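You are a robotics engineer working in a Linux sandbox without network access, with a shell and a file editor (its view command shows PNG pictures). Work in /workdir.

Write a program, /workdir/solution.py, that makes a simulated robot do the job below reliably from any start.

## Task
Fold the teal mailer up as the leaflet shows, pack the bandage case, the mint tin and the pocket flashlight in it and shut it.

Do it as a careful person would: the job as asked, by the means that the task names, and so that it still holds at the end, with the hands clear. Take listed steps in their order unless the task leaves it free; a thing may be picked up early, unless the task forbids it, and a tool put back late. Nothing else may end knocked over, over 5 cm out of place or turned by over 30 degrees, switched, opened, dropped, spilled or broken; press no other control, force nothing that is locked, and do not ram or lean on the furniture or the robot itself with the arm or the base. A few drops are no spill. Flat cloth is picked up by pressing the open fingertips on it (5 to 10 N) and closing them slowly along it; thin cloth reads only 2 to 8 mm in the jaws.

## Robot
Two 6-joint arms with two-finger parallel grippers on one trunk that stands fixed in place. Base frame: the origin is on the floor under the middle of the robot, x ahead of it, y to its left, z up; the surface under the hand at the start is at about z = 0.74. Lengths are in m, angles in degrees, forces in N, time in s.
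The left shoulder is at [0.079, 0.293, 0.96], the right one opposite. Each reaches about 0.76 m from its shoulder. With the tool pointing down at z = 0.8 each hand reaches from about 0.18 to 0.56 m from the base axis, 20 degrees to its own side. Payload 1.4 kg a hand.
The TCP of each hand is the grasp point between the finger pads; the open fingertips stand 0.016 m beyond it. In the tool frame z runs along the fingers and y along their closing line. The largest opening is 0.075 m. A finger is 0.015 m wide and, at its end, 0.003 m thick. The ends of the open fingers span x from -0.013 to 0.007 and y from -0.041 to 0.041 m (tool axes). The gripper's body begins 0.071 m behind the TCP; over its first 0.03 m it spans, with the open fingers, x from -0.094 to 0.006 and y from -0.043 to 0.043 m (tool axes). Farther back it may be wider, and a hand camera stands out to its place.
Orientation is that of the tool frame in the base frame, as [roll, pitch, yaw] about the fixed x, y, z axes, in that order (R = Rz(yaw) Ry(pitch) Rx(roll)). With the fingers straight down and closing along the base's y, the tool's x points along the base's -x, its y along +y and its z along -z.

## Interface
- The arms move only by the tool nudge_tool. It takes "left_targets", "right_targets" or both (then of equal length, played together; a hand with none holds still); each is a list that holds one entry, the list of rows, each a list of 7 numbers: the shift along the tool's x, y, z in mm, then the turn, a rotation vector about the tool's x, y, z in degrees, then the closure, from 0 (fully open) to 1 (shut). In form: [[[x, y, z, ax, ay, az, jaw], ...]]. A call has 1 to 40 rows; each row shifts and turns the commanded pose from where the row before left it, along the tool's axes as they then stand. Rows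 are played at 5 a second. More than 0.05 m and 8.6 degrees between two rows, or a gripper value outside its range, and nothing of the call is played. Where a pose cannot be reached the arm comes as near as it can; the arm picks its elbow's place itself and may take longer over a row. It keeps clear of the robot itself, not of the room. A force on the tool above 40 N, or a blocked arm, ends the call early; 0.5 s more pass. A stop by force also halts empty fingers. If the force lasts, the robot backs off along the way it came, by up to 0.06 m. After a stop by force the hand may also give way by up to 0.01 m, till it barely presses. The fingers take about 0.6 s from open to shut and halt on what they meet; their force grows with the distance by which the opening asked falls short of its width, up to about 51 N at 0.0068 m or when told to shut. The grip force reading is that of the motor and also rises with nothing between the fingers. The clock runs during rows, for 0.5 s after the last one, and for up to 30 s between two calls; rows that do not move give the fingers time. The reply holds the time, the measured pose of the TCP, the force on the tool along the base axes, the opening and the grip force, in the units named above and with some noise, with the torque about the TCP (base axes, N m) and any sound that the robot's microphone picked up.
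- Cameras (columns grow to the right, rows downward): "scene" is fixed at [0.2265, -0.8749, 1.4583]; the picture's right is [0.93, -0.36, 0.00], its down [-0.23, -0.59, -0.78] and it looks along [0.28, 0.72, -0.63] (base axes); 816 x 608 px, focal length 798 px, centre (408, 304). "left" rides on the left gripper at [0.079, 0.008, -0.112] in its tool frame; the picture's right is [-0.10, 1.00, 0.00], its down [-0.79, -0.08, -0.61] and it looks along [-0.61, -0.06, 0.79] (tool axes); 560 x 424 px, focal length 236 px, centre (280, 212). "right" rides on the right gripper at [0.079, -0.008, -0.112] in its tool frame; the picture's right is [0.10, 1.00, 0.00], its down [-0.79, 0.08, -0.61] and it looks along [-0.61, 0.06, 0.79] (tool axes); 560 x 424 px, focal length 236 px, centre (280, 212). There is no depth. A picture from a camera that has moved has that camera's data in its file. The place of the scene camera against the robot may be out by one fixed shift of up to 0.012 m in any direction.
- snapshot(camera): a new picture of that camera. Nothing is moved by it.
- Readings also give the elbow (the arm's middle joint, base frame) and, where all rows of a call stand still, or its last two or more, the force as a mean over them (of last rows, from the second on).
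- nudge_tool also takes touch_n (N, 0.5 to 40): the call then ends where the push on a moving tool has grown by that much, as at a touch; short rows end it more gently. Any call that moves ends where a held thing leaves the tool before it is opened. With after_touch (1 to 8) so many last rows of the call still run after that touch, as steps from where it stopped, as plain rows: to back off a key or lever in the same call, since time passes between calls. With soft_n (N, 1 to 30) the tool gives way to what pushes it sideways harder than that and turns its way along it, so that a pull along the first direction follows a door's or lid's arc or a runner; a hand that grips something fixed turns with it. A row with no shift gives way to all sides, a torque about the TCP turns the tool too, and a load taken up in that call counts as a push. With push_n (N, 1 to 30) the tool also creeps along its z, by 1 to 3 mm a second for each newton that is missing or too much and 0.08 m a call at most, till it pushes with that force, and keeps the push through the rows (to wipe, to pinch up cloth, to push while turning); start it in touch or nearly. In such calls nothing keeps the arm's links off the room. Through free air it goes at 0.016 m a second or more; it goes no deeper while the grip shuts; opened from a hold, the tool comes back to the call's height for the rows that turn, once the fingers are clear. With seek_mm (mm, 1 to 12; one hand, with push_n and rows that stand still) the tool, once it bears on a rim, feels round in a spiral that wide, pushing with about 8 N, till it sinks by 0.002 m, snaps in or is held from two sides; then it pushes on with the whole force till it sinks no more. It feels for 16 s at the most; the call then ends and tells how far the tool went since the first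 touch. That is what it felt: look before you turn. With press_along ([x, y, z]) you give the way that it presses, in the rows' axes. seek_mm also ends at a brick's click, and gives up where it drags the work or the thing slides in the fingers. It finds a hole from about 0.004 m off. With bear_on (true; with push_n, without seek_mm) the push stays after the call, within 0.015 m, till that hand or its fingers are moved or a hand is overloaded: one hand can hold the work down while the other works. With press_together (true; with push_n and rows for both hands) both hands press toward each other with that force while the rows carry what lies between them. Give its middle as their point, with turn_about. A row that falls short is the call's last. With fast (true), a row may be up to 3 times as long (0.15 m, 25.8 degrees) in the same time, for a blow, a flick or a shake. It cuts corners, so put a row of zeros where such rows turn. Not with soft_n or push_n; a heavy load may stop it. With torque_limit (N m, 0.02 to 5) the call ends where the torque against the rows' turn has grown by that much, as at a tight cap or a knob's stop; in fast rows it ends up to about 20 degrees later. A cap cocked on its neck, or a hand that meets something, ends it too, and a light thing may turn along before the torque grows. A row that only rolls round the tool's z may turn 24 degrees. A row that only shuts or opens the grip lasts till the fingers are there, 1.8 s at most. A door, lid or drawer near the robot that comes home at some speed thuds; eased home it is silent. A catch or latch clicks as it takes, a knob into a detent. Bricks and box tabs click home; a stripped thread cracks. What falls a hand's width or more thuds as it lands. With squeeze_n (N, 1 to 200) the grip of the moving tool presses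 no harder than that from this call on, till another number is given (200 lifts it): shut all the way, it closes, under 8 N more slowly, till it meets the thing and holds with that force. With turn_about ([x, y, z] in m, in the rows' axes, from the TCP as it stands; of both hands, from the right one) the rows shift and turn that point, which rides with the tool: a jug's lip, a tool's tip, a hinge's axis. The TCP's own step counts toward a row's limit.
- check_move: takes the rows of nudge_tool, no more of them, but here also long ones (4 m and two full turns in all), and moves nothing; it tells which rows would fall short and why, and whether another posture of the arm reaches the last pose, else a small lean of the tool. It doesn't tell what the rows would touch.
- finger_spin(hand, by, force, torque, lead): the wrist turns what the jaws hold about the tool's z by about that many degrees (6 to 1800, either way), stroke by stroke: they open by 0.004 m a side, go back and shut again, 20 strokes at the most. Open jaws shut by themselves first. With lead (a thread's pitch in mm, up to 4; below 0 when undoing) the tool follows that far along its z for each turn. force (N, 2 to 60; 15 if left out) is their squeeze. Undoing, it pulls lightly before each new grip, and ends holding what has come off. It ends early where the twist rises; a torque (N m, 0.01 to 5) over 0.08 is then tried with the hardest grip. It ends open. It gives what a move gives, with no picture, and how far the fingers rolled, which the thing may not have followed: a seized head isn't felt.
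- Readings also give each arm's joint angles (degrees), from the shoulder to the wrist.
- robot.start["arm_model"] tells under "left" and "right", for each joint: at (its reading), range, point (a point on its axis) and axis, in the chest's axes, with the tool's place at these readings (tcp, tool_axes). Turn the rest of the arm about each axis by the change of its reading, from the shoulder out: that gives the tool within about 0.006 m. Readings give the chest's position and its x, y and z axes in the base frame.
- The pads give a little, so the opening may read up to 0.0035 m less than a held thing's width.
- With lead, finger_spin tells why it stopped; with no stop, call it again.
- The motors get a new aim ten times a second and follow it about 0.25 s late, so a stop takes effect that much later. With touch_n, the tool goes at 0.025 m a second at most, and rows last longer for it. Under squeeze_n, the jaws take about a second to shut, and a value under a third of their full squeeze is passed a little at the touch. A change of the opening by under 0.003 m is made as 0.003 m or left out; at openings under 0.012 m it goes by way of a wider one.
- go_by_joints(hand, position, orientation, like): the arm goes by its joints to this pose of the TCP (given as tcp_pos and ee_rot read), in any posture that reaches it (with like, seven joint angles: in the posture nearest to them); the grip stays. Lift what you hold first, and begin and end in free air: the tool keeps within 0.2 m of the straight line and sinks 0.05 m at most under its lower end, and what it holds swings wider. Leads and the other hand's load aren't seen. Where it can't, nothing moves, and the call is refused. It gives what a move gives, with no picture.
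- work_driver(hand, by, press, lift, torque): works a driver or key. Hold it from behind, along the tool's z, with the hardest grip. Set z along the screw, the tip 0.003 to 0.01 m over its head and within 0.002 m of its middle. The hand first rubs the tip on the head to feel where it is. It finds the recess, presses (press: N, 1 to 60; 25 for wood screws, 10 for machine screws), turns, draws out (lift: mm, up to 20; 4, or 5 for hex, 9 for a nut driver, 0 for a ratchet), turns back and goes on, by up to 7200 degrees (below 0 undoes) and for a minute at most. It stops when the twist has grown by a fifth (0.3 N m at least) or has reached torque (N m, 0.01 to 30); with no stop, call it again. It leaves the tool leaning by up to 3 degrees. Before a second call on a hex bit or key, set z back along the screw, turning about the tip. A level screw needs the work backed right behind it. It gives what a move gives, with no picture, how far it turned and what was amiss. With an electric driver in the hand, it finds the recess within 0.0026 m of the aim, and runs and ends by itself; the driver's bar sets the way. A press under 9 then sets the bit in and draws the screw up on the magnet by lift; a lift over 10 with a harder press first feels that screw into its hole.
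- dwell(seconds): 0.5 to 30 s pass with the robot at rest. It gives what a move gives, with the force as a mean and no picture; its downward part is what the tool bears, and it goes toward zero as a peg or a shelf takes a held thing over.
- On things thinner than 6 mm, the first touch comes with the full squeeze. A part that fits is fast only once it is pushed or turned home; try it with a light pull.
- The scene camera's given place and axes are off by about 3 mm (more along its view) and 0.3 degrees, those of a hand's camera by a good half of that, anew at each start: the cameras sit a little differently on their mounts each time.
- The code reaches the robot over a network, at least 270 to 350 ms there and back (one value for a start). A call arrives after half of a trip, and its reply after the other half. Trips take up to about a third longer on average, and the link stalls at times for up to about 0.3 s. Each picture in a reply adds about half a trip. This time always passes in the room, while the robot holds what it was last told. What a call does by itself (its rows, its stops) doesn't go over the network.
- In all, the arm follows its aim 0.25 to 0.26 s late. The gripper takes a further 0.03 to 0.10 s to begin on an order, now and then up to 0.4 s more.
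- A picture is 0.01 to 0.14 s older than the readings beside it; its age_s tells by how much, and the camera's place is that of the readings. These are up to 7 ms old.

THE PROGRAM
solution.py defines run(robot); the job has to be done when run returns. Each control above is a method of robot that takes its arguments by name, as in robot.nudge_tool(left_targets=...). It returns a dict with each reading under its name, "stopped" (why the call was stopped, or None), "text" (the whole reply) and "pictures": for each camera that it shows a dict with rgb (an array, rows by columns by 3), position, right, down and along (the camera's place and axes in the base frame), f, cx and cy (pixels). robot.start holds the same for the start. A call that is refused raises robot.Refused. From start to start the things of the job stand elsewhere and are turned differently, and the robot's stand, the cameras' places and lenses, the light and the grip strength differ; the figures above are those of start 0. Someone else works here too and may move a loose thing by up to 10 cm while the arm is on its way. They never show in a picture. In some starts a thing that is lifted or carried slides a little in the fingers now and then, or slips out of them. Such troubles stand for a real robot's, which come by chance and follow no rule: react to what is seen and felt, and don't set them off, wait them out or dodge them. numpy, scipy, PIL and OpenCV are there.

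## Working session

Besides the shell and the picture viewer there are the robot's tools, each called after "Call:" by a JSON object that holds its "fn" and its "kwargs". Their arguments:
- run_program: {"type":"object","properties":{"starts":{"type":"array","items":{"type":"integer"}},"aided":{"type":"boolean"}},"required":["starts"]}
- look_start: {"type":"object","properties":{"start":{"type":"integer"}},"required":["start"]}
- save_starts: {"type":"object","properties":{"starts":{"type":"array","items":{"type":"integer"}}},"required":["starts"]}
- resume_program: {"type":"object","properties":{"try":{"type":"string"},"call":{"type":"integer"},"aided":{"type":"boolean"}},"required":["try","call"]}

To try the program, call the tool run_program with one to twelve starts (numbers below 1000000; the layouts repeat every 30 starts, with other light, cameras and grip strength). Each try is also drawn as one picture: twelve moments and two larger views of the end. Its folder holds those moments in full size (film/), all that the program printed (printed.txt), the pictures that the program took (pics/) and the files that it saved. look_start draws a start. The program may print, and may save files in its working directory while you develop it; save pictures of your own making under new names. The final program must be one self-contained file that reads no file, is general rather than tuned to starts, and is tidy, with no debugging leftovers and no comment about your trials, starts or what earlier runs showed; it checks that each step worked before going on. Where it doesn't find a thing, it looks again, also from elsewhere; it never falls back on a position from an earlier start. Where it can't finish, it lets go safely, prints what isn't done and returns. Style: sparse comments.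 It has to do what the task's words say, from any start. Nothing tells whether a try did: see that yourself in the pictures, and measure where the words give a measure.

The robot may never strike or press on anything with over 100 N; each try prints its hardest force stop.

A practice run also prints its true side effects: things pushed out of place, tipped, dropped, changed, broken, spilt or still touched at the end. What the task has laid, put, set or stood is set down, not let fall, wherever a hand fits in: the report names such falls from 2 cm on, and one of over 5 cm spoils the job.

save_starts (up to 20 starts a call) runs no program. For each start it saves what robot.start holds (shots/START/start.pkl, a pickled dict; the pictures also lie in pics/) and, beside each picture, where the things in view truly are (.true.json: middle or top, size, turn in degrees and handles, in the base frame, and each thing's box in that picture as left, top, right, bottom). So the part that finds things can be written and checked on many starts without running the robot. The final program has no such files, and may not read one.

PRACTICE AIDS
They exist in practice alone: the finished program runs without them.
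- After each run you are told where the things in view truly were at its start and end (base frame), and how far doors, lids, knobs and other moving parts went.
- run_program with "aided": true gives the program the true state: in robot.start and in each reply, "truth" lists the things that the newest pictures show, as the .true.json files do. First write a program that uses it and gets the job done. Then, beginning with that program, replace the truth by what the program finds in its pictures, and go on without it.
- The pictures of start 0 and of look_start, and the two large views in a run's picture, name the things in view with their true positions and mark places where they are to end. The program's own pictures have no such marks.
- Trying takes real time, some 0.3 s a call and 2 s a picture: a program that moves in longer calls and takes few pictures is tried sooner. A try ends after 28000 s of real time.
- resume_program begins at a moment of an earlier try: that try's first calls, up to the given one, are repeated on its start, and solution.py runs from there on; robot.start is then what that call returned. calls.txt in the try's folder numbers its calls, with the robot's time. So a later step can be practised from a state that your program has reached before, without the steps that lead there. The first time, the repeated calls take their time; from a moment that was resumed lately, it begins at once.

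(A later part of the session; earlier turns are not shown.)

```bash
cd /workdir; cat src/a_geo.py src/c_bot.py
```

```text
import re
import cv2
import numpy as np
from scipy.ndimage import map_coordinates
from scipy.optimize import least_squares
from scipy.spatial.transform import Rotation
HANDS=('left','right');SIDE={'left':-1,'right':1};OTHER={'left':'right','right':'left'}
TABLE=740.;CARD=2.5
def V(*a): return np.array(a,float)
UP=V(0,0,1);DOWN=np.diag([-1.,1,-1])
def norm(v): return np.linalg.norm(v)
def unit(v): return np.asarray(v,float)/norm(v)
def sind(a): return np.sin(np.radians(a))
def cosd(a): return np.cos(np.radians(a))
def ray(a): return V(cosd(a),sind(a))
def heading(v): return np.degrees(np.arctan2(v[1],v[0]))
def wrap(a,period=360): return (a+period/2)%period-period/2
def rv(v): return cv2.Rodrigues(np.radians(np.asarray(v,float)))[0]
def logR(R): return np.degrees(Rotation.from_matrix(R).as_rotvec())
def Rz(a): return rv([0,0,a])
def posed(points,pose):
    """Points of a thing on the table at pose (x, y, yaw), in the base frame."""
    return np.asarray(points,float)@Rz(pose[2]).T+V(pose[0],pose[1],TABLE)
def grid(*axes): return np.stack(np.meshgrid(*axes,indexing='ij'),-1).reshape(-1,len(axes))
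def border(polygon,step):
    """Points along a closed polygon and its direction at each."""
    points,tangents=[],[];polygon=np.asarray(polygon,float)
    for a,b in zip(polygon,np.roll(polygon,-1,0)):
        n=max(1,round(norm(b-a)/step));points+=[a+(b-a)*(i+.5)/n for i in range(n)];tangents+=[unit(b-a)]*n
    return np.array(points),np.array(tangents)
def rectangle(x,y,z=0): return np.array([(-x,-y,z),(x,-y,z),(x,y,z),(-x,y,z)],float)
class Chain:
    """Kinematics of one arm's six moving joints."""
    MOVING=[0,1,3,4,5,6]
    def __init__(s,model,chest):
        s.at=np.array(model['at'])[s.MOVING];s.range=np.array(model['range'])[s.MOVING]
        s.axes=np.array([unit(model['axis'][i]) for i in s.MOVING]);s.points=np.array(model['point'])[s.MOVING]*1000+chest
        s.p0=np.array(model['tcp'])*1000+chest;s.R0=Rotation.from_matrix(np.array(model['tool_axes']).T).as_matrix()
    def links(s,q):
        R,t,axes,points=np.eye(3),np.zeros(3),[],[]
        for axis,point,turn in zip(s.axes,s.points,q-s.at):
            axes.append(R@axis);points.append(R@point+t);Q=rv(axis*turn);t=t+R@(point-Q@point);R=R@Q
        return R@s.p0+t,R@s.R0,np.array(axes),np.array(points)
    def pose(s,q): return s.links(q)[:2]
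    def jacobian(s,q):
        p,R,axes,points=s.links(q)
        return p,R,np.vstack([np.cross(axes,p-points).T*np.pi/180,axes.T])
    def solve(s,p,R,q):
        """Joint angles near q for a tool pose, and the error that is left."""
        weight=V(1,1,1,3,3,3)
        for _ in range(40):
            p1,R1,J=s.jacobian(q);error=np.r_[p-p1,logR(R@R1.T)]*weight
            if np.abs(error).max()<.02: break
            J=J*weight[:,None];step=np.linalg.solve(J.T@J+.02*np.eye(6),J.T@error);q=q+step*min(1,20/np.abs(step).max())
        return q,norm(error)
    def nearest(s,p,R,q):
        """As solve, but off the joints' limits and a straight elbow, at the cost of the tool's tilt."""
        def error(q): p1,R1=s.pose(q);return np.r_[p-p1,logR(R@R1.T)/2]
        low,high=s.range[:,0]+V(2,2,26,2,2,2),s.range[:,1]-2;free=s.solve(p,R,q)[0]
        return free if ((low<free)&(free<high)).all() else least_squares(error,np.clip(q,low+.1,high-.1),bounds=(low,high),max_nfev=25).x
    def margin(s,q): return min((q-s.range[:,0]).min(),(s.range[:,1]-q).min())
def arc(x,y,r,a0,a1,n=5): return [tuple(V(x,y)+r*ray(a)) for a in np.linspace(a0,a1,n)]
def blank():
    """Each panel's parent, crease point, outward direction and outline. X is right, Y toward the lid."""
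    panels={'base':(None,None,None,[(-103.2,-61.5),(103.2,-61.5),(103.2,61.5),(-103.2,61.5)]),
       'front':('base',(0,-61.5),(0,-1),[(-99.8,-61.5),(-99.8,-132)]+arc(0,-132,10,180,0,7)+[(99.8,-132),(99.8,-61.5)]),
       'back':('base',(0,61.5),(0,1),[(-99.8,61.5),(99.8,61.5),(99.8,132.6),(-99.8,132.6)]),
       'lid':('back',(0,132.6),(0,1),[(-92.2,132.6),(92.2,132.6),(92.2,252),(-92.2,252)]),
       'tuck':('lid',(0,252),(0,1),[(-88,252),(88,252)]+arc(68,296,20,0,90)+arc(-68,296,20,90,180))}
    ear=[(99.8,64.5),(158,64.5),(158,115),(137,129),(99.8,129)]
    sides={'front ear':('front',[(x,-y) for x,y in np.roll(ear,-1,0)[::-1]]),'back ear':('back',ear),
        'outer':('base',[(103.2,-61.5),(174.3,-61.5),(174.3,61.5),(103.2,61.5)]),
        'top':('outer',[(174.3,-61.5),(181.1,-61.5),(181.1,61.5),(174.3,61.5)]),
        'inner':('top',[(181.1,-58.5),(251,-56),(251,56),(181.1,58.5)]),
        'wing':('lid',[(92.2,135.6),(102.2,136.6),(119.2,144.6),(138.2,162.6),(154.2,185.6),(155.2,222.6),(92.2,243.6)])}
    for hand,side in SIDE.items():
        for name,(parent,outline) in sides.items():
            parent=f'{hand} {parent}' if parent in sides else parent
            panels[f'{hand} {name}']=(parent,(side*outline[0][0],0),(side,0),[(side*x,y) for x,y in outline][::side])
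    return {name:(*panel[:3],np.array(panel[3])) for name,panel in panels.items()}
PANELS=blank();CREASES=list(PANELS)[1:]
EDGES={name:border(panel[3],6) for name,panel in PANELS.items()}
def frames(angles):
    """Turn and shift that take each panel from the flat blank to its folded place."""
    out={'base':(np.eye(3),np.zeros(3))}
    for name in CREASES:
        parent,crease,outward,_=PANELS[name];R,t=out[parent]
        Q=rv(V(outward[1],-outward[0],0)*angles[name]);c=V(*crease,CARD/2);out[name]=R@Q,t+R@(c-Q@c)
    return out
def fold(names,flat,angles):
    out=np.empty_like(flat)
    for name,(R,t) in frames(angles).items(): mine=names==name;out[mine]=flat[mine]@R.T+t
    return out
def card_points(angles,step=24):
    """Points spread over the card and round its panels."""
    out=[]
    for name,(R,t) in frames(angles).items():
        outline=PANELS[name][3];middle=outline.mean(0)
        P=np.vstack([middle+(border(outline,step/k)[0]-middle)*k for k in(.9,.5)])
        out.append(np.c_[P,np.full(len(P),CARD/2)]@R.T+t)
    return np.vstack(out)
STIFFNESS=np.radians([80,80,80,10,10,10.])*1000
FRICTION=V(.28,.65,.55,.35,.42,.38)
SIZES={'left':6,'right':6,'box':3,'scene':6,'left mount':3,'right mount':3,**dict.fromkeys(CREASES,1)}
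AT={name:np.arange(end-size,end) for (name,size),end in zip(SIZES.items(),np.cumsum(list(SIZES.values())))}
CAMERAS=('scene',*HANDS)
class Trouble(Exception):
    """A step didn't go as planned."""
class Goal:
    """True pose of the TCP, jaw closure, the force to put on the work and the tool point that puts it."""
    def __init__(s,p,R,jaw,F=(0,0,0),point=(0,0,16)): s.p=V(*p);s.R=R;s.jaw=jaw;s.F=V(*F);s.point=V(*point)
    def tip(s): return s.p+s.R@s.point
    def toward(s,other,u):
        R=s.R@rv(logR(s.R.T@other.R)*u);point=s.point+(other.point-s.point)*u
        return Goal(s.tip()+(other.tip()-s.tip())*u-R@point,R,s.jaw+(other.jaw-s.jaw)*u,s.F+(other.F-s.F)*u,point)
    def but(s,shift=(0,0,0),jaw=None,F=None): return Goal(s.p+shift,s.R,s.jaw if jaw is None else jaw,s.F if F is None else F,s.point)
    def slack(s): return s.but(F=(0,0,0))
def aim(tip,along,plate,jaw=1,finger=None,F=(0,0,0),depth=16):
    """Goal with the fingers along one direction and their plates toward another; finger picks one of the two tips."""
    z=unit(along);x=unit(z*(plate@z)-plate);R=np.stack([x,np.cross(z,x),z],1)
    point=V(0,0 if finger is None else np.sign(finger@R[:,1])*(1-jaw)*37.5,depth)
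    return Goal(tip-R@point,R,jaw,F,point)
class Command:
    """What an arm was last told: pose, joint angles, the way friction acts, a correction, and the goal behind it."""
    def __init__(s,pose,q,drag,trim,goal): s.pose,s.q,s.drag,s.trim,s.goal=pose,q,drag,trim,goal
class Bot:
    """Moves the soft arms to true poses, and tracks joint errors, cameras, box and creases in one Kalman filter."""
    def __init__(s,robot):
        s.robot=robot;s.last=robot.start;s.clicks=0;s.leaflet=None;s.held={};s.cmd={}
        s.white={name:white_level(picture) for name,picture in robot.start['pictures'].items()}
        s.chain={h:Chain(robot.start['arm_model'][h],V(*s.last['chest position'])*1000) for h in HANDS}
        s.x=np.zeros(sum(SIZES.values()));s.P=np.eye(len(s.x))*.1;s.doubt('scene',(8,8,8,0,0,0))
        for h in HANDS: s.doubt(h,(1,1.5,2,2.5,1.5,2));s.doubt(h+' mount',1.5);s.resync(h,1-s.opening(h)/75)
    def call(s,control,**arguments):
        try: reply=getattr(s.robot,control)(**arguments)
        except s.robot.Refused as error: raise Trouble(str(error)) from error
        if 'left_tcp_pos' in reply: s.last=reply
        s.clicks+=str(reply.get('heard','')).count('click')
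        return reply
    def reading(s,h): return V(*s.last[h+'_tcp_pos'])*1000,Rotation.from_euler('xyz',s.last[h+'_ee_rot'],degrees=True).as_matrix()
    def joints(s,h): return s.chain[h].solve(*s.reading(h),V(*s.last[h+'_joint angles'])[Chain.MOVING])[0]
    def true(s,h): return s.chain[h].pose(s.joints(h)+s.x[AT[h]])
    def force(s,h): return V(*s.last.get(h+'_mean force',s.last[h+'_contact_force']))
    def opening(s,h): return s.last[h+'_opening']*1000
    def goal(s,h): return s.cmd[h].goal
    def lag(s,h): p,R=s.true(h);return s.goal(h).tip()-p-R@s.goal(h).point
    def box(s): return s.x[AT['box']]
    def angle(s,crease): return s.x[AT[crease][0]]
    def angles(s): return dict(zip(CREASES,s.x[-len(CREASES):]))
    def tip_in_box(s,h): return (s.goal(h).tip()-s.lag(h)-posed((0,0,0),s.box()))@Rz(s.box()[2])
    def resync(s,h,jaw): s.cmd[h]=Command(s.reading(h),s.joints(h),np.zeros(6),np.zeros(6),Goal(*s.true(h),jaw))
    def doubt(s,name,sigma,value=None):
        i=AT[name]
        if value is not None: s.x[i]=value;s.P[i,:]=0;s.P[:,i]=0
        s.P[i,i]+=np.square(sigma)
    def at(s,h,point,along=(0,0,-1),plate=(0,1,0),jaw=1,finger=None,F=(0,0,0),depth=16):
        """Goal in the box's frame, written for the right hand and mirrored for the left."""
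        M=Rz(s.box()[2])*V(SIDE[h],1,1)
        return aim(posed((0,0,0),s.box())+M@point,M@along,M@plate,jaw,None if finger is None else M@finger,M@F,depth)
    def margin(s,h,goal):
        """Degrees that the joints have to spare at a goal; below zero where it is out of reach."""
        chain=s.chain[h];q,error=chain.solve(goal.p,goal.R,V(-heading(goal.p-chain.points[0]),25,85,65,90,0))
        return min(chain.margin(q),q[2]-28)-10*error
    def command(s,h,before,goal):
        """Aim beyond the goal by what the joints give under its force and their friction."""
        chain,offset=s.chain[h],s.x[AT[h]];q=chain.nearest(goal.p,goal.R,before.q+offset)-offset
        drag=np.clip(before.drag+(q-before.q)/.25,-1,1);trim=before.trim*np.exp(-np.abs(q-before.q).max()/15)
        J=chain.jacobian(q+offset)[2];torque=np.degrees(J[:3].T@goal.F)+J[3:].T@np.cross(goal.R@goal.point,goal.F)
        told=q+torque/STIFFNESS+drag*FRICTION+trim
        s.log_limit(h,told,goal)
        return Command(chain.pose(np.clip(told,chain.range[:,0]+1,chain.range[:,1]-1)),q,drag,trim,goal)
    def plan(s,ways,step,turn):
        """One command per row and hand, the hands keeping pace from goal to goal."""
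        plans={h:[s.cmd[h]] for h in ways}
        for i in range(max(map(len,ways.values()))):
            legs={h:(plans[h][-1].goal,way[min(i,len(way)-1)]) for h,way in ways.items()}
            n=max(max(norm(b.p-a.p)/step,norm(logR(a.R.T@b.R))/turn,norm(b.F-a.F)/4,abs(b.jaw-a.jaw)*3,1) for a,b in legs.values());n=int(np.ceil(n-1e-6))
            for k in range(n):
                new={h:s.command(h,plans[h][-1],a.toward(b,(k+1)/n)) for h,(a,b) in legs.items()};old={h:plans[h][-1].pose for h in ways}
                shifts={h:(c.pose[0]-old[h][0],logR(old[h][1].T@c.pose[1])) for h,c in new.items()}
                m=int(max(max(norm(d)/48,norm(w)/8.4) for d,w in shifts.values()))+1
                for h,c in new.items():
                    for u in np.arange(1,m+1)/m: plans[h].append(Command((old[h][0]+shifts[h][0]*u,old[h][1]@rv(shifts[h][1]*u)),c.q,c.drag,c.trim,c.goal))
        return plans
    def move(s,ways,step=30,turn=7,hold=0,**options):
        plans={h:plan+plan[-1:]*hold for h,plan in s.plan(ways,step,turn).items()}
        def row(a,b):
            (p0,R0),(p1,R1)=a.pose,b.pose
            return np.r_[R0.T@(p1-p0),logR(R0.T@R1),np.clip(b.goal.jaw,0,1)].round(5).tolist()
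        for first in range(0,max(map(len,plans.values()))-1,40):
            parts={h:plan[first:first+41] for h,plan in plans.items()}
            reply=s.call('nudge_tool',**{h+'_targets':[list(map(row,part,part[1:]))] for h,part in parts.items()},**options)
            short={h:int(re.search(r'row (\d+)',str(v)).group(1)) for h in ways for k,v in reply.items() if k.startswith(h+' hand out of reach')}
            for h,part in parts.items():
                s.cmd[h]=part[min(short.values(),default=-1)]
                if reply['stopped'] or h in short: s.resync(h,part[0].goal.jaw if reply['stopped'] else s.goal(h).jaw)
                s.doubt(h,.05+.25*np.minimum(np.abs(s.cmd[h].q-part[0].q)/10,1))
            if reply['stopped'] or short: raise Trouble(reply['stopped'] or 'a pose is out of reach')
    def settle(s,h,tolerance=1.,tries=2):
        for _ in range(tries):
            if norm(s.lag(h))<=tolerance: return
            c=s.cmd[h];error=c.q-s.joints(h);c.trim=c.trim+np.clip(error,-1,1)*.7;c.drag=np.clip(c.drag+error/1.2,-1,1)
            s.move({h:[c.goal]})
    def view(s,name):
        view=View(name,s.call('snapshot',camera=name)['pictures'][name],s.white[name])
        if name in HANDS:
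            view.q=s.joints(name);p,R=s.chain[name].pose(view.q);view.p0=R.T@(view.p0-p);view.R0=R.T@view.R0
        view.R,view.p=s.camera(view,s.x);return view
    def camera(s,view,x):
        error=x[AT[view.name]]
        if view.name=='scene': return rv(error[3:])@view.R0,view.p0+error[:3]
        p,R=s.chain[view.name].pose(view.q+error);return R@view.R0,p+R@(view.p0+x[AT[view.name+' mount']])
    def from_box(s,view,x):
        R,p=s.camera(view,x);B=Rz(x[AT['box']][2]);return B.T@R,B.T@(p-posed((0,0,0),x[AT['box']]))
    def match(s,view,x,radius):
        """Distances in pixels from the expected silhouette to the edges seen, and how they change with the state."""
        def angles(x): return dict(zip(CREASES,x[-len(CREASES):]))
        names,flat,pixels,normals=outline(view,s.from_box(view,x),angles(x));offsets,found=find_edges(view,pixels,normals,radius)
        names,flat,normals,pixels=names[found],flat[found],normals[found],(pixels+offsets[:,None]*normals)[found];X=fold(names,flat,angles(x))
        def errors(y,X): return ((view.project(X,s.from_box(view,y))[0]-pixels)*normals).sum(1)
        error=errors(x,X);J=np.zeros((len(error),len(x)))
        for name in('box',view.name,view.name+' mount',*CREASES):
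            for i in AT.get(name,()):
                y=x.copy();y[i]+=.02;J[:,i]=(errors(y,fold(names,flat,angles(y)) if name in CREASES else X)-error)/.02
        return error,J
    def refine(s,views,radii=(16,10,6,4,3,3)):
        x=s.x.copy();prior=np.linalg.inv(s.P)
        for radius in radii:
            error,J=map(np.concatenate,zip(*(s.match(view,x,radius) for view in views)));dx=0*x
            for scale in(radius/2,radius/4,radius/5):
                weight=1/(1+((error+J@dx)/scale)**2)**2/max(1.2,radius/2.5)**2
                H=J.T@(J*weight[:,None])+prior;dx=-np.linalg.solve(H,J.T@(weight*error)+prior@(x-s.x))
            x+=dx
        s.x,s.P=x,np.linalg.inv(H)
        for view in views: view.R,view.p=s.camera(view,x)
    def card_evidence(s,view):
        """Evidence for card at half size, without the leaflet's teal drawings."""
        evidence=cv2.resize(view.evidence('card')[1:-1,1:-1],(round(view.w/2),round(view.h/2)),interpolation=cv2.INTER_AREA)
        if s.leaflet is not None:
            pixels,depth=view.project(posed(on_leaflet(np.linspace(20,420,9),np.linspace(0,300,7)),s.leaflet))
            if (depth>60).sum()>2: cv2.fillConvexPoly(evidence,cv2.convexHull(np.int32(pixels[depth>60]/2)),0)
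        return evidence
    def stray(s,views):
        """Share of the teal in the views that lies off the expected card."""
        seen=off=0
        for view in views:
            teal=s.card_evidence(view)>.7;mask=silhouette(view,s.from_box(view,s.x),s.angles(),.5)[0]
            seen+=teal.sum();off+=(teal&(cv2.dilate(mask,np.ones((5,5),np.uint8))==0)).sum()
        return off/(seen+200)
    def scan(s,views,crease):
        """Try all angles of a crease, and take another than the expected one where the views speak for it."""
        seen=[(view,s.from_box(view,s.x),s.card_evidence(view)) for view in views];now=s.angle(crease)
        def score(a): return sum((silhouette(view,pose,{**s.angles(),crease:a},.5)[0]*e).sum()/200 for view,pose,e in seen)
        best=max(np.arange(-40 if 'ear' in crease or crease=='lid' else 0,125,5),key=lambda a:score(a)-abs(a-now)/60)
        if abs(best-now)>8 and score(best)-score(now)>.4: s.log('  scan',crease,now,best,score(best)-score(now));s.doubt(crease,5,best)
    def search(s,views,span=(120,120,30),step=(12,12,5)):
        pose,scores=seek(views,'card',weighted(card_points(s.angles(),40)),s.box(),span,step,pull=.0005)
        s.doubt('box',(8,8,3),pose);return scores
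    def look(s,*cameras,creases=()):
        """Update the filter from new pictures. Where they don't fit it, search for the box and the named creases."""
        views=[s.view(name) for name in cameras];before=s.x.copy(),s.P.copy();s.refine(views);stray=s.stray(views)
        if stray>.012:
            first=s.x,s.P;s.x,s.P=before;s.search(views)
            for crease in creases: s.scan(views,crease)
            s.refine(views);s.log('  searched',stray,s.stray(views),s.box())
            if s.stray(views)>.7*stray: s.x,s.P=first
        for view in views: view.R,view.p=s.camera(view,s.x)
        known=s.angles()
        for crease in creases: s.scan(views,crease)
        if known!=s.angles(): s.refine(views)
        s.show(views)
        return views
```

```bash
cd /workdir; cat src/d_fold.py
```

```text
def lean(forward=0,inward=0):
    """Direction of the fingers, tipped toward the lid and toward the box's middle."""
    return unit([-np.tan(np.radians(inward)),np.tan(np.radians(forward)),-1])
def turned(a): return V(-sind(a),cosd(a),0)
def swung(a): return V(-sind(a),cosd(a))
def lid_corner(a): return V(61.5,72.3)+119.4*swung(a)
class Flap:
    """A flat panel as one finger raises it, in the plane square to its crease."""
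    def __init__(s,bot,h,crease,outward,length,plate,skew,stiffness):
        s.bot,s.h,s.length,s.plate,s.skew,s.stiffness=bot,h,length,plate,V(*skew),stiffness
        s.crease,s.outward=V(*crease,0),V(*outward,0)
    def at(s,r,z,F=(0,0),tilt=.22,jaw=0,swing=0):
        return s.bot.at(s.h,s.crease+s.outward*r+UP*z,s.skew-UP-s.outward*tilt,turned(s.plate+swing),jaw,s.outward,s.outward*F[0]+UP*F[1])
    def finger(s):
        d=s.bot.tip_in_box(s.h)*V(SIDE[s.h],1,1)-s.crease;d=V(d@s.outward,d[2]);return norm(d),heading(d)
class Folder(Bot):
    """The folds. Each is written for the right hand, in the box's frame."""
    def park(s,*hands):
        ways={}
        for h in hands or HANDS:
            rest=Goal((330,s.box()[1]-230*SIDE[h],TABLE+180),Rz(20*SIDE[h])@DOWN,1);now=s.goal(h).slack()
            ways[h]=[now.but(UP*max(0,TABLE+130-now.p[2])),rest.but(jaw=now.jaw),rest]
        s.move(ways,step=45)
    def hold(s,h,x,y,force,plate=20,forward=5,inward=25):
        def over(z,F=0): return s.at(h,(x,y,CARD+z),lean(forward,inward),turned(plate),F=-F*UP)
        s.held[h]=over(0,force);s.move({h:[over(88),over(10),over(0),s.held[h]]})
    def release(s,h,up=90):
        now=s.goal(h).slack();s.held.pop(h,None);return [now,now.but(UP*up)]
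    def work(s,h,way,**options):
        """One hand works while the other, pressing the card down, takes up half of its sideways push."""
        held=s.held[OTHER[h]];working,holding=[],[]
        for goal in way:
            F=goal.F*V(1,1,0);line=unit((held.tip()-goal.tip())*V(1,1,0))
            if F@line>.75*norm(F)>0: F=F+.7*(line*(F@F)/(F@line)-F)
            working.append(goal.but(F=F+goal.F*UP));holding.append(held.but(F=held.F*UP-F/2))
        s.move({h:working,OTHER[h]:holding},**options)
    def follow(s,h,way,gain=.15,tolerance=7,**options):
        """Along a way on which the card resists, making up for the lag as it shows."""
        extra=np.zeros(3)
        for i in range(0,len(way),2):
            part=way[i:i+2]
            for _ in range(3):
                s.work(h,[goal.but(F=goal.F+extra) for goal in part],hold=1,**options);lag=s.lag(h);part=part[-1:]
                s.log('  follow',s.tip_in_box(h),lag@Rz(s.box()[2]),s.opening(h),s.ang())
                extra=extra*.8+gain*lag;extra*=min(1,4/(norm(extra)+1e-9))
                if norm(lag)<tolerance: break
    def lift(s,flap,top=65):
        """Press a finger pad against the panel's edge and take it up by friction."""
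        h,L,P=flap.h,flap.length,flap.at;push=4.5+1.3*flap.stiffness
        def on_edge(a): return P(*(ray(a)*(L-2)-V(0,1)),ray(a+90)*(flap.stiffness+.5)*min(a/12,1)-ray(a)*push*np.interp(a,(15,50),(1,.45)))
        s.move({h:[P(L+8,80)]},step=45)
        for _ in range(4):
            s.move({h:[P(L+8,12)]});s.glance(h);s.move({h:[P(L+7,5)]});s.settle(h,2.5)
            s.work(h,[P(L+7,0),P(L+7,0,(0,-5)),P(L+7,0,(0,-5)),P(L,0,(-push,-5))],step=4,hold=2);r,a=flap.finger();s.log('  push',V(r-L,a),s.ang())
            if r>L-14:
                s.work(h,[P(L,0,(-push,-2))]+[on_edge(a) for a in(0,2,4,6,9,12,16,21,27,34,42,50,58,66,74,82) if a<=top+1],step=50,hold=1);r,a=flap.finger();s.log('  lift',V(r-L,a),s.ang())
            raised=r>L-14 and top/2<a<top+24;clear=ray(a*.45)*L+V(10,12)
            s.work(h,[s.goal(h).slack(),P(*clear) if raised else P(L+12,12)]+[P(clear[0],L+70)]*bool(raised and top>70));s.doubt('box',(3,3,1.5))
            if raised: return
        raise Trouble('a panel could not be lifted')
    def sweep(s,flap,rest,swing=0):
        """Reach under a raised panel and lay it over flat, so that it springs back to upright."""
        h,L,P,k=flap.h,flap.length,flap.at,flap.stiffness;r=L-19;angles=(80,94,108,126,144,162,180);rest=min(rest,55);depth=min(19,L*sind(rest)-3)
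        def under(u,load=1):
            a=rest+(66-rest)*u;F=ray(a+90)*1.15*min(1,.3+4*u)-ray(a)*(1.25-u)
            return P(*(ray(a)*(L-3)-ray(66)*(depth+(16-depth)*u*u)),F*k*load,.45,.45)
        def over(a,f=1): return P(*(ray(a)*r+V(0,(a-90)/45*CARD)),ray(a+90)*f*k*(1.1+a/250),.45-max(0,a-90)/300,.45,swing*np.clip((a-90)/45,0,1))
        def outside(z,gap=8): return P(L*cosd(rest)+gap,z,tilt=.45,jaw=.45)
        s.move({h:[outside(110,20),outside(L*sind(rest)+8,12)]},step=45);s.glance(h);s.move({h:[outside(max(4,L*sind(rest)-17))]})
        s.work(h,[under(0,0),under(0)]+[under(u) for u in np.arange(1,11)/10],step=15,hold=1);s.log('  under',V(*flap.finger()),s.lag(h),s.ang())
        s.work(h,[over(a) for a in angles]+[over(180,1+2.2/k)],step=15,hold=2);s.log('  flat',V(*flap.finger()),s.ang())
        s.work(h,[over(a,(a-90)/120) for a in angles[-2:1:-1]]+[P(0,r,tilt=.45,jaw=.45),P(20,L+25,tilt=.45,jaw=.45)],step=25);s.doubt('box',(3,3,1.5))
    def pry(s):
        """One fingertip holds the base down; the other, in the notch, squeezes the front wall's edge and turns it up."""
        def P(wall,tilt,gap,F=0,share=1,out=(0,0),jaw=None):
            edge=V(-61.5,CARD/2)+V(-cosd(wall),sind(wall))*61.8-V(sind(wall),cosd(wall))*CARD/2+out
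            goal=s.at(h,(0,*edge),(0,-sind(wall+tilt),-cosd(wall+tilt)),(-1,0,0),1-gap/75,(0,-1,0))
            return Goal(goal.p,goal.R,jaw or goal.jaw,-F*UP,goal.point*V(1,2*share-1,1))
        def near(*out,F=0): return P(0,-6,75,F,out=out)
        h='left' if s.box()[1]>15 else 'right';top=max([21]+[a for a in range(24,43,3) if s.margin(h,P(a,-2,60))>2])
        s.move({h:[near(-4,90),near(-4,14)]},step=45);s.glance(h);s.move({h:[near(-6,7)]});s.settle(h,1.5,3)
        s.move({h:[near(-6,1),near(-4,0,F=3),near(-2,0,F=8)]},step=4,hold=1)
        rock=[P(0,8*u-6,75-30*u,8+8*min(1,2*u),1-u) for u in np.arange(1,11).repeat(2)/10]
        s.move({h:rock+[P(3,-2,50,16,-.2,jaw=.5),P(6,-2,55,16,-.25,jaw=.5)]},hold=1,squeeze_n=9);gap=s.opening(h)+2;s.log('  pry',gap,s.lag(h),s.ang())
        if gap<44: raise Trouble('missed the edge of the front wall')
        s.move({h:[P(a,-2,gap,16,-.25,jaw=.5) for a in range(9,top+1,3)]},hold=1);s.log('  pried',top,s.opening(h),s.lag(h),s.ang())
        if s.opening(h)<42: raise Trouble('the front wall slipped')
        free=P(top,-2,gap,4,0).but(jaw=0);s.move({h:[free,free,free.slack(),free.slack().but(UP*30),P(10,0,75,out=(0,70))]},squeeze_n=50)
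        s.doubt('front',2,.58*(top-12));s.doubt('box',(6,3,1.5));s.park(h);s.look(*CAMERAS,creases=['front'])
    def fold_front(s):
        if s.angle('front')<6: s.pry()
        s.check('pried');s.hold('left',5,37,17,plate=55,inward=36,forward=-8)
        s.sweep(Flap(s,'right',(42,-61.5),(0,-1),70.5,90,(-.3,0,0),3.5),s.angle('front'),25);s.move({'left':s.release('left')});s.doubt('front',5,84)
        for h in HANDS: s.doubt(h+' front ear',8,-36)
    def fold_back_ear(s,h):
        flap=Flap(s,h,(99.8,92),(1,0),58.2,0,(0,.15,0),1.2);s.hold(OTHER[h],45,35,15)
        if s.angle(h+' back ear')<12: s.lift(flap);s.doubt(h+' back ear',6,30)
        s.sweep(flap,s.angle(h+' back ear'));s.move({OTHER[h]:s.release(OTHER[h])});s.doubt(h+' back ear',5,92)
    def fold_front_ear(s,h):
        """Pinch the standing ear and roll the wrist until it lies against the front wall."""
        ear=h+' front ear';s.hold(OTHER[h],45,10,12,inward=28)
        def P(b,v=50,jaw=1,wall=None):
            a=wall or s.angle('front');up,inward=V(0,-cosd(a),sind(a)),V(0,sind(a),cosd(a))
            def along(b): return V(cosd(b),0,0)+inward*sind(b)
            return s.at(h,V(99.8,-61.5,CARD/2)+up*v+along(b)*37,-up,along(max(b,10)),jaw)
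        s.move({h:[P(s.angle(ear),130,.3),P(s.angle(ear),90,.3)]},step=45);s.glance(h,ear);b=s.angle(ear);first=max(b,8)
        s.move({h:[P(b,85,.3),P(b,52,.3),P((b+first-8)/2,50,.6),P(first,50,.7),P(first)]},hold=2,squeeze_n=200);s.log('  pinched',s.opening(h),s.ang())
        s.move({h:[P(b) for b in np.arange(176,first,-8)[::-1]]},turn=8.2,hold=1);s.log('  swept',s.opening(h),s.ang())
        s.move({h:[P(b) for b in range(160,87,-8)]+[P(88,wall=94),P(88,wall=94),P(88,wall=84),P(88,50,.7,84),P(88,110,.7,84)]},turn=8.2)
        s.move({OTHER[h]:s.release(OTHER[h])});s.doubt(ear,5,90);s.doubt('front',3);s.doubt('box',(3,3,1.5))
    def curl_side(s,h):
        """Lift the side strip by its end, which bends its three creases the right way."""
        s.hold(OTHER[h],10,5,15);s.lift(Flap(s,h,(177,5),(1,0),74,0,(0,.2,0),1.9),82)
        s.move({OTHER[h]:s.release(OTHER[h])});s.doubt(h+' top',12,25);s.doubt(h+' inner',8,15);s.doubt(h+' outer',3)
    def on_ear(s,h,wall,lag,ear,jaw=1,out=0,F=(0,0,0)):
        """The fingers on both faces of a back ear, with the tool's tilt lag degrees behind the back wall's."""
        v=V(0,cosd(wall),sind(wall));u=V(cosd(ear),0,0)+V(0,-sind(wall),cosd(wall))*sind(ear);d=u*cosd(lag)+v*sind(lag)
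        return s.at(h,V(99.8,61.5,CARD/2)+v*np.interp(lag,(0,50),(34,37))+u*np.interp(lag,(0,50),(27,35))+d*out,-d,v,jaw,F=F)
    def take_ear(s,h,lag):
        def P(jaw,out=0,lag=lag): return s.on_ear(h,s.angle('back'),lag,s.angle(h+' back ear'),jaw,out)
        near=P(.42,38,lag-4).but(UP*24);s.move({h:[near.but(UP*50),near]},step=40);s.glance(h)
        s.move({h:[P(.42,35),P(.42)]});s.settle(h);s.move({h:[P(1)]},hold=3,squeeze_n=200);s.log('  pinch',s.lag(h),s.opening(h),s.ang())
        if not 1<s.opening(h)<4.5: raise Trouble('missed the ear')
    def leave_ear(s,h):
        now=s.goal(h).slack();s.held.pop(h,None)
        s.move({h:[now,now.but(jaw=.55),now.but(jaw=.55),now.but(UP*12-20*now.R[:,2],.55),now.but(UP*45-30*now.R[:,2],.55)]});s.doubt(h+' back ear',2)
    def swing_back(s,h,lag,top,ear):
        walls,ears=np.linspace(s.angle('back'),top,7),np.interp(range(7),(0,3),(s.angle(h+' back ear'),ear))
        s.move({h:[s.on_ear(h,wall,lag,e,F=-3*UP) for wall,e in zip(walls,ears)]},hold=1,turn=5);s.log('  swung',s.lag(h),s.ang())
        s.x[AT['box'][:2]]-=s.lag(h)[:2];s.doubt('box',(3,3,2));s.doubt('back',3,top);s.doubt(h+' back ear',3,ear)
    def slide(s,target,grips):
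        """Slide the box to a pose by what the hands hold; grips gives their goals at the box's present pose."""
        start=s.box();ways=[]
        for u in np.linspace(0,1,5): s.x[AT['box']]=start+(target-start)*u;ways.append(grips())
        s.move({h:[goals[h] for goals in ways] for h in ways[0]},step=20,turn=4,hold=1);s.doubt('box',(5,5,3))
    def raise_back(s):
        """The hands take turns at the back ears; the left one ends holding the wall upright."""
        if s.angle('back')<38: s.take_ear('left',-7);s.swing_back('left',-7,50,76);s.take_ear('right',45);s.leave_ear('left')
        else: s.take_ear('right',45)
        s.swing_back('right',45,92,s.angle('right back ear'));s.take_ear('left',50)
        s.slide(s.close_pose,lambda:{h:s.on_ear(h,s.angle('back'),lag,s.angle(h+' back ear'),F=-2*UP) for h,lag in zip(HANDS,(50,45))});s.leave_ear('right')
        s.held['left']=s.on_ear('left',85,50,s.angle('left back ear'),F=-9*UP);s.move({'left':[s.held['left']]},hold=1);s.doubt('back',3,87)
    def roll_way(s,h):
        """One finger raises the side strip and leads its end over the ears and down inside; the other backs the wall."""
        a0,bend0=s.angle(h+' outer'),s.angle(h+' top')+s.angle(h+' inner')
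        def P(p,tilt,gap,F=(0,0)): return s.at(h,(p[0],18,p[1]),(-sind(tilt)*cosd(40),sind(40),-cosd(tilt)*cosd(40)),(0,1,0),1-gap/75,(-1,0,0),(F[0],0,F[1]))
        def between(p,q,F): return P(p,-heading(q-p),norm(q-p),F)
        def face(a,bend,r): return V(103.2,CARD/2)+76*ray(a)+r*ray(a+bend)-3*ray(a+bend+90)
        edge,low=face(a0,bend0,74),face(a0,62,30)
        way=[P((200,150),20,10),P(edge+(25,60),35,8),P(edge+(22,10),45,8),P((max(edge[0],low[0])+10,low[1]),45,8)]
        for u in np.linspace(0,1,9):
            a,bend=a0+(90-a0)*u,62+8*u;p,F=face(a,bend,30+6*u),ray(a+bend+75)*(2+1.5*u)
            way.append(P(p,45,8+50*min(1,1.5*u),F) if u<1 else between(p,V(105,60),F))
        for a,r,z in((178,38,57),(195,42,48),(210,45,40),(225,46,33),(240,46,29),(255,46,27)):
            way.append(between(V(99,73+3*(a<200))+ray(a)*r-ray(a+90)*3,V(104.5,z),(-3,-3.5*(a<245))))
        return way
    def roll_side(s,h):
        s.move({h:[s.goal(h).but(UP*50)]+s.roll_way(h)[:2]},step=40);s.glance(h);way=s.roll_way(h)
        s.move({h:way[2:4]},step=20);s.work(h,way[4:],step=12,hold=1);s.log('  in',s.lag(h),s.opening(h),s.ang())
    def seat(s,h):
        """Pinch the rolled wall and press it down with the palm until both tabs click."""
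        def P(z,gap,F=0): return s.at(h,(100,-36,z),lean(40),(0,1,0),1-gap/75,F=-F*UP,depth=-71)
        s.clicks=0;F=14;s.move({h:[P(92,0)]},hold=3,squeeze_n=9);s.move({h:[P(79,0,F)]},hold=3)
        for push,gap in((22,0),(28,0),(28,16),(32,16),(32,16),(32,0),(34,0),(34,0)):
            if s.clicks>=2: break
            F+=push-s.force(h)[2];s.move({h:[P(79,gap,F)]},hold=4,squeeze_n=6);s.log('  seat',gap,s.tip_in_box(h),s.opening(h),s.force(h),s.ang())
        if s.clicks<2: raise Trouble('the tabs did not click')
        s.held[h]=P(76,0,10);s.move({h:[s.held[h]]},squeeze_n=25);s.doubt('front',1.5,87)
        for crease in('outer','top','inner','front ear','back ear'): s.doubt(f'{h} {crease}',1,90)
    def leave_wall(s,h):
        now=s.goal(h).slack();s.held.pop(h,None);free=now.but(jaw=.55)
        return [now,now,free,free,free.but(Rz(s.box()[2])@V(0,-.15,1)*(TABLE+125-free.p[2]))]
    def close_sides(s):
        s.raise_back();s.check('raised');s.roll_side('right');s.seat('right');s.leave_ear('left');s.check('right');s.roll_side('left');s.seat('left')
        s.move({h:[s.goal(h).but(jaw=.55)]*2+[goal.but(jaw=.55) for goal in s.leave_wall(h)[2:]] for h in HANDS})
        s.doubt('back',1,89.5);s.doubt('front',1,89.5);s.doubt('box',(4,4,2))
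    def on_wall(s,h,jaw=1,up=0,F=(0,0,0)): return s.at(h,(100,-27,56+up),lean(42),(0,1,0),jaw,F=F)
    def take_wall(s,h):
        s.move({h:[s.on_wall(h,.5,110),s.on_wall(h,.5,60)]},step=45);s.glance(h)
        s.move({h:[s.on_wall(h,.5,35),s.on_wall(h,.5)]});s.settle(h,2.5);s.move({h:[s.on_wall(h)]},hold=2,squeeze_n=40);s.log('  wall',s.opening(h),s.lag(h),s.ang())
        if not 5<s.opening(h)<16: raise Trouble('missed the side wall')
    def carry(s,h,target):
        """Slide the box by the wall that the hand holds."""
        start=s.box();shift=V(*target)-start;pull=V(*shift[:2],0)@Rz(start[2]);pull*=V(SIDE[h],1,1)*2/(norm(pull)+5);way=[]
        for u in np.linspace(0,1,5): s.x[AT['box']]=start+shift*u;way.append(s.on_wall(h,F=pull*(u<1)))
        s.move({h:way},step=20,turn=4,hold=1);s.doubt('box',(6,6,3));s.look('scene',h)
    def lid_angle(s): return s.angle('lid')+s.angle('back')-90
    def wing_way(s,h):
        """A level hand pushes the wing round and pinches it flat against the lid."""
        Y=61.5-53*sind(s.lid_angle())
        def P(x,y,gap,F=(0,0),z=125): return s.at(h,(x,y,z),(-cosd(20),0,-sind(20)),UP,1-gap/75,(0,-1,0),(*F,0))
        def behind(b):
            normal,load,ahead=ray(90-b),min(1,b/15),max(0,cosd(b));p=V(92.2,Y-9*load*ahead)+45*ray(-b)+normal*(1.3+3*ahead)
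            return P(*p,np.interp(b,(0,60),(12,55)) if b<110 else Y+np.interp(b,(110,140),(8,1.3))-p[1],-normal*V(3,3*(b<100))*load)
        come=[P(180,Y+22,12,z=180),P(155,Y+22,12),P(137,Y+16,12),behind(0)]
        leave=[behind(150),behind(135),P(72,Y-45,56),P(150,Y-45,56),P(175,Y-45,56,z=190)]
        return come,[behind(b) for b in range(15,166,15)]+[P(48,Y-3.7,0)],leave
    def fold_wing(s,h):
        g=OTHER[h];s.take_wall(g);s.carry(g,WING_POSE[h])
        s.held[g]=s.on_wall(g,F=-10*UP);s.move({g:[s.held[g]]})
        s.move({h:[s.goal(h).but(UP*30),s.wing_way(h)[0][0]]},step=45);s.glance(h);come,push,leave=s.wing_way(h)
        s.move({h:come[1:]});s.follow(h,push[:8],step=15)
        s.work(h,push[8:],hold=3,step=15,squeeze_n=30);s.log('  flat',s.opening(h),s.ang());s.work(h,leave);s.doubt(h+' wing',4,92);s.doubt('lid',4)
        s.park(h);s.carry(g,LID_POSE);s.move({g:s.leave_wall(g)})
    def press_rim(s,h):
        def P(z,F=0,slant=8): return s.at(h,(98,22,74+z),lean(5,31),turned(-8),F=F*lean(0,slant))
        s.move({h:[P(60).but(Rz(s.box()[2])@V(30*SIDE[h],0,0)),P(25)]},step=45);s.glance(h);s.move({h:[P(8)]});s.settle(h,1.5,3)
        s.held[h]=P(0,17);s.move({h:[P(0),P(-1,3,25),P(0,7,20),s.held[h]]},step=5,hold=1);s.log('  rim',s.tip_in_box(h),s.force(h),s.ang())
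        if s.tip_in_box(h)[2]<58: raise Trouble('slipped off the rim')
    def crease_tuck(s,h):
        def P(lid,tuck,jaw=1,out=0,tilt=None):
            along=swung(lid+tuck if tilt is None else tilt)
            return s.at(h,(30,*(lid_corner(lid)+45*swung(lid+tuck)+out*along)),(0,*-along),(-1,0,0),jaw)
        def near(out): return P(s.lid_angle(),s.angle('tuck'),.3,out,max(30,s.lid_angle()+s.angle('tuck')))
        s.move({h:[s.goal(h).but(UP*40),near(50).but(Rz(s.box()[2])@V(130*SIDE[h],-60,0)),near(50)]},step=45);s.glance(h,'lid','tuck')
        s.move({h:[near(25),near(0)]});s.settle(h,2.5)
        lid,tuck=s.lid_angle(),s.angle('tuck');bend=max(0,30-lid-tuck);start=V(lid+.4*bend,tuck+.6*bend)
        s.move({h:[P(*start,.75),P(*start)]},hold=3,squeeze_n=200);s.log('  pinch',s.opening(h),s.ang())
        s.move({h:[P(*a) for a in np.linspace(start,(-18,112),9)]},hold=1,turn=6);s.log('  swung',s.opening(h),s.ang())
        s.move({h:[P(-8,88),P(0,60),P(0,60,.6),P(0,60,.6),P(0,60,.6,40)]});s.doubt('tuck',6,60);s.doubt('lid',5,0)
    def lid_way(s,h):
        """One finger bends the tuck under while the other brings the lid down, then presses it home."""
        lid0,tuck0=s.lid_angle(),s.angle('tuck');lid1=max(lid0+8,21)
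        def on_tuck(lid,tuck,off=0): return lid_corner(lid)+41*swung(lid+tuck)+(CARD/2+off)*swung(lid+tuck-90)
        def on_lid(lid,off=0): return lid_corner(lid)-22*swung(lid)+(CARD/2+off)*swung(lid-90)
        def P(p,tilt,gap,F=(0,0),finger=-1): return s.at(h,(20,*p),lean(tilt),(-1,0,0),1-gap/75,(0,finger,0),(0,*F))
        def both(lid,tuck):
            tilt,p,normal=max(30,lid-8),on_tuck(lid,tuck),swung(lid-90)
            gap=(lid_corner(lid)-p)@ray(tilt)+CARD if tilt>lid else (on_lid(lid)-p)@normal/(ray(tilt)@normal)
            return P(p,tilt,gap,2*swung(lid+90)-4*swung(lid))
        come=[P(on_tuck(lid0,tuck0,off),30,70) for off in(45,8)]
        bend=[P(on_tuck(lid0+(lid1-lid0)*u,tuck0+(116-tuck0)*u,1),30,70,-4.5*min(1,2*u)*unit(swung(lid0)+swung(lid1+tuck0-90+u*40))) for u in np.arange(1,7)/6]
        ride=[both(lid,116) for lid in np.linspace(lid1,53,6)]+[both(60,114),both(66,110)]
        home=[P(on_lid(lid),tilt,gap,F*swung(lid+90),1) for lid,tilt,gap,F in((66,42,42,2.5),(67,28,48,3),(72,26,66,4),(80,26,72,5),(90,26,72,7),(90,26,72,11))]
        return come,bend,ride,home,[P(on_lid(90,off),26,72,finger=1) for off in(0,80)]
    def shut_lid(s,h):
        s.move({h:[s.goal(h).but(UP*30),s.lid_way(h)[0][0]]},step=45);s.glance(h,'lid','tuck');come,bend,ride,home,leave=s.lid_way(h)
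        s.move({h:come});s.follow(h,bend,step=12);s.follow(h,ride,step=12,tolerance=9,gain=.1)
        for i in(0,2,4): s.work(h,home[i:i+2],step=12,hold=2);s.log('  home',s.tip_in_box(h),s.force(h),s.ang())
        s.move({h:leave,OTHER[h]:s.release(OTHER[h],60)});s.doubt('lid',2,90);s.doubt('tuck',1,90)
    def glance(s,h,*creases):
        before=s.box();s.look('scene',h,creases=creases)
        if s.held and norm((s.box()-before)*V(1,1,2))>30: raise Trouble('the box has moved')
Folder.close_pose=V(405,20,-90)
WING_POSE={'left':(430,0,-88),'right':(415,10,-108)};LID_POSE=(430,0,-90)
```

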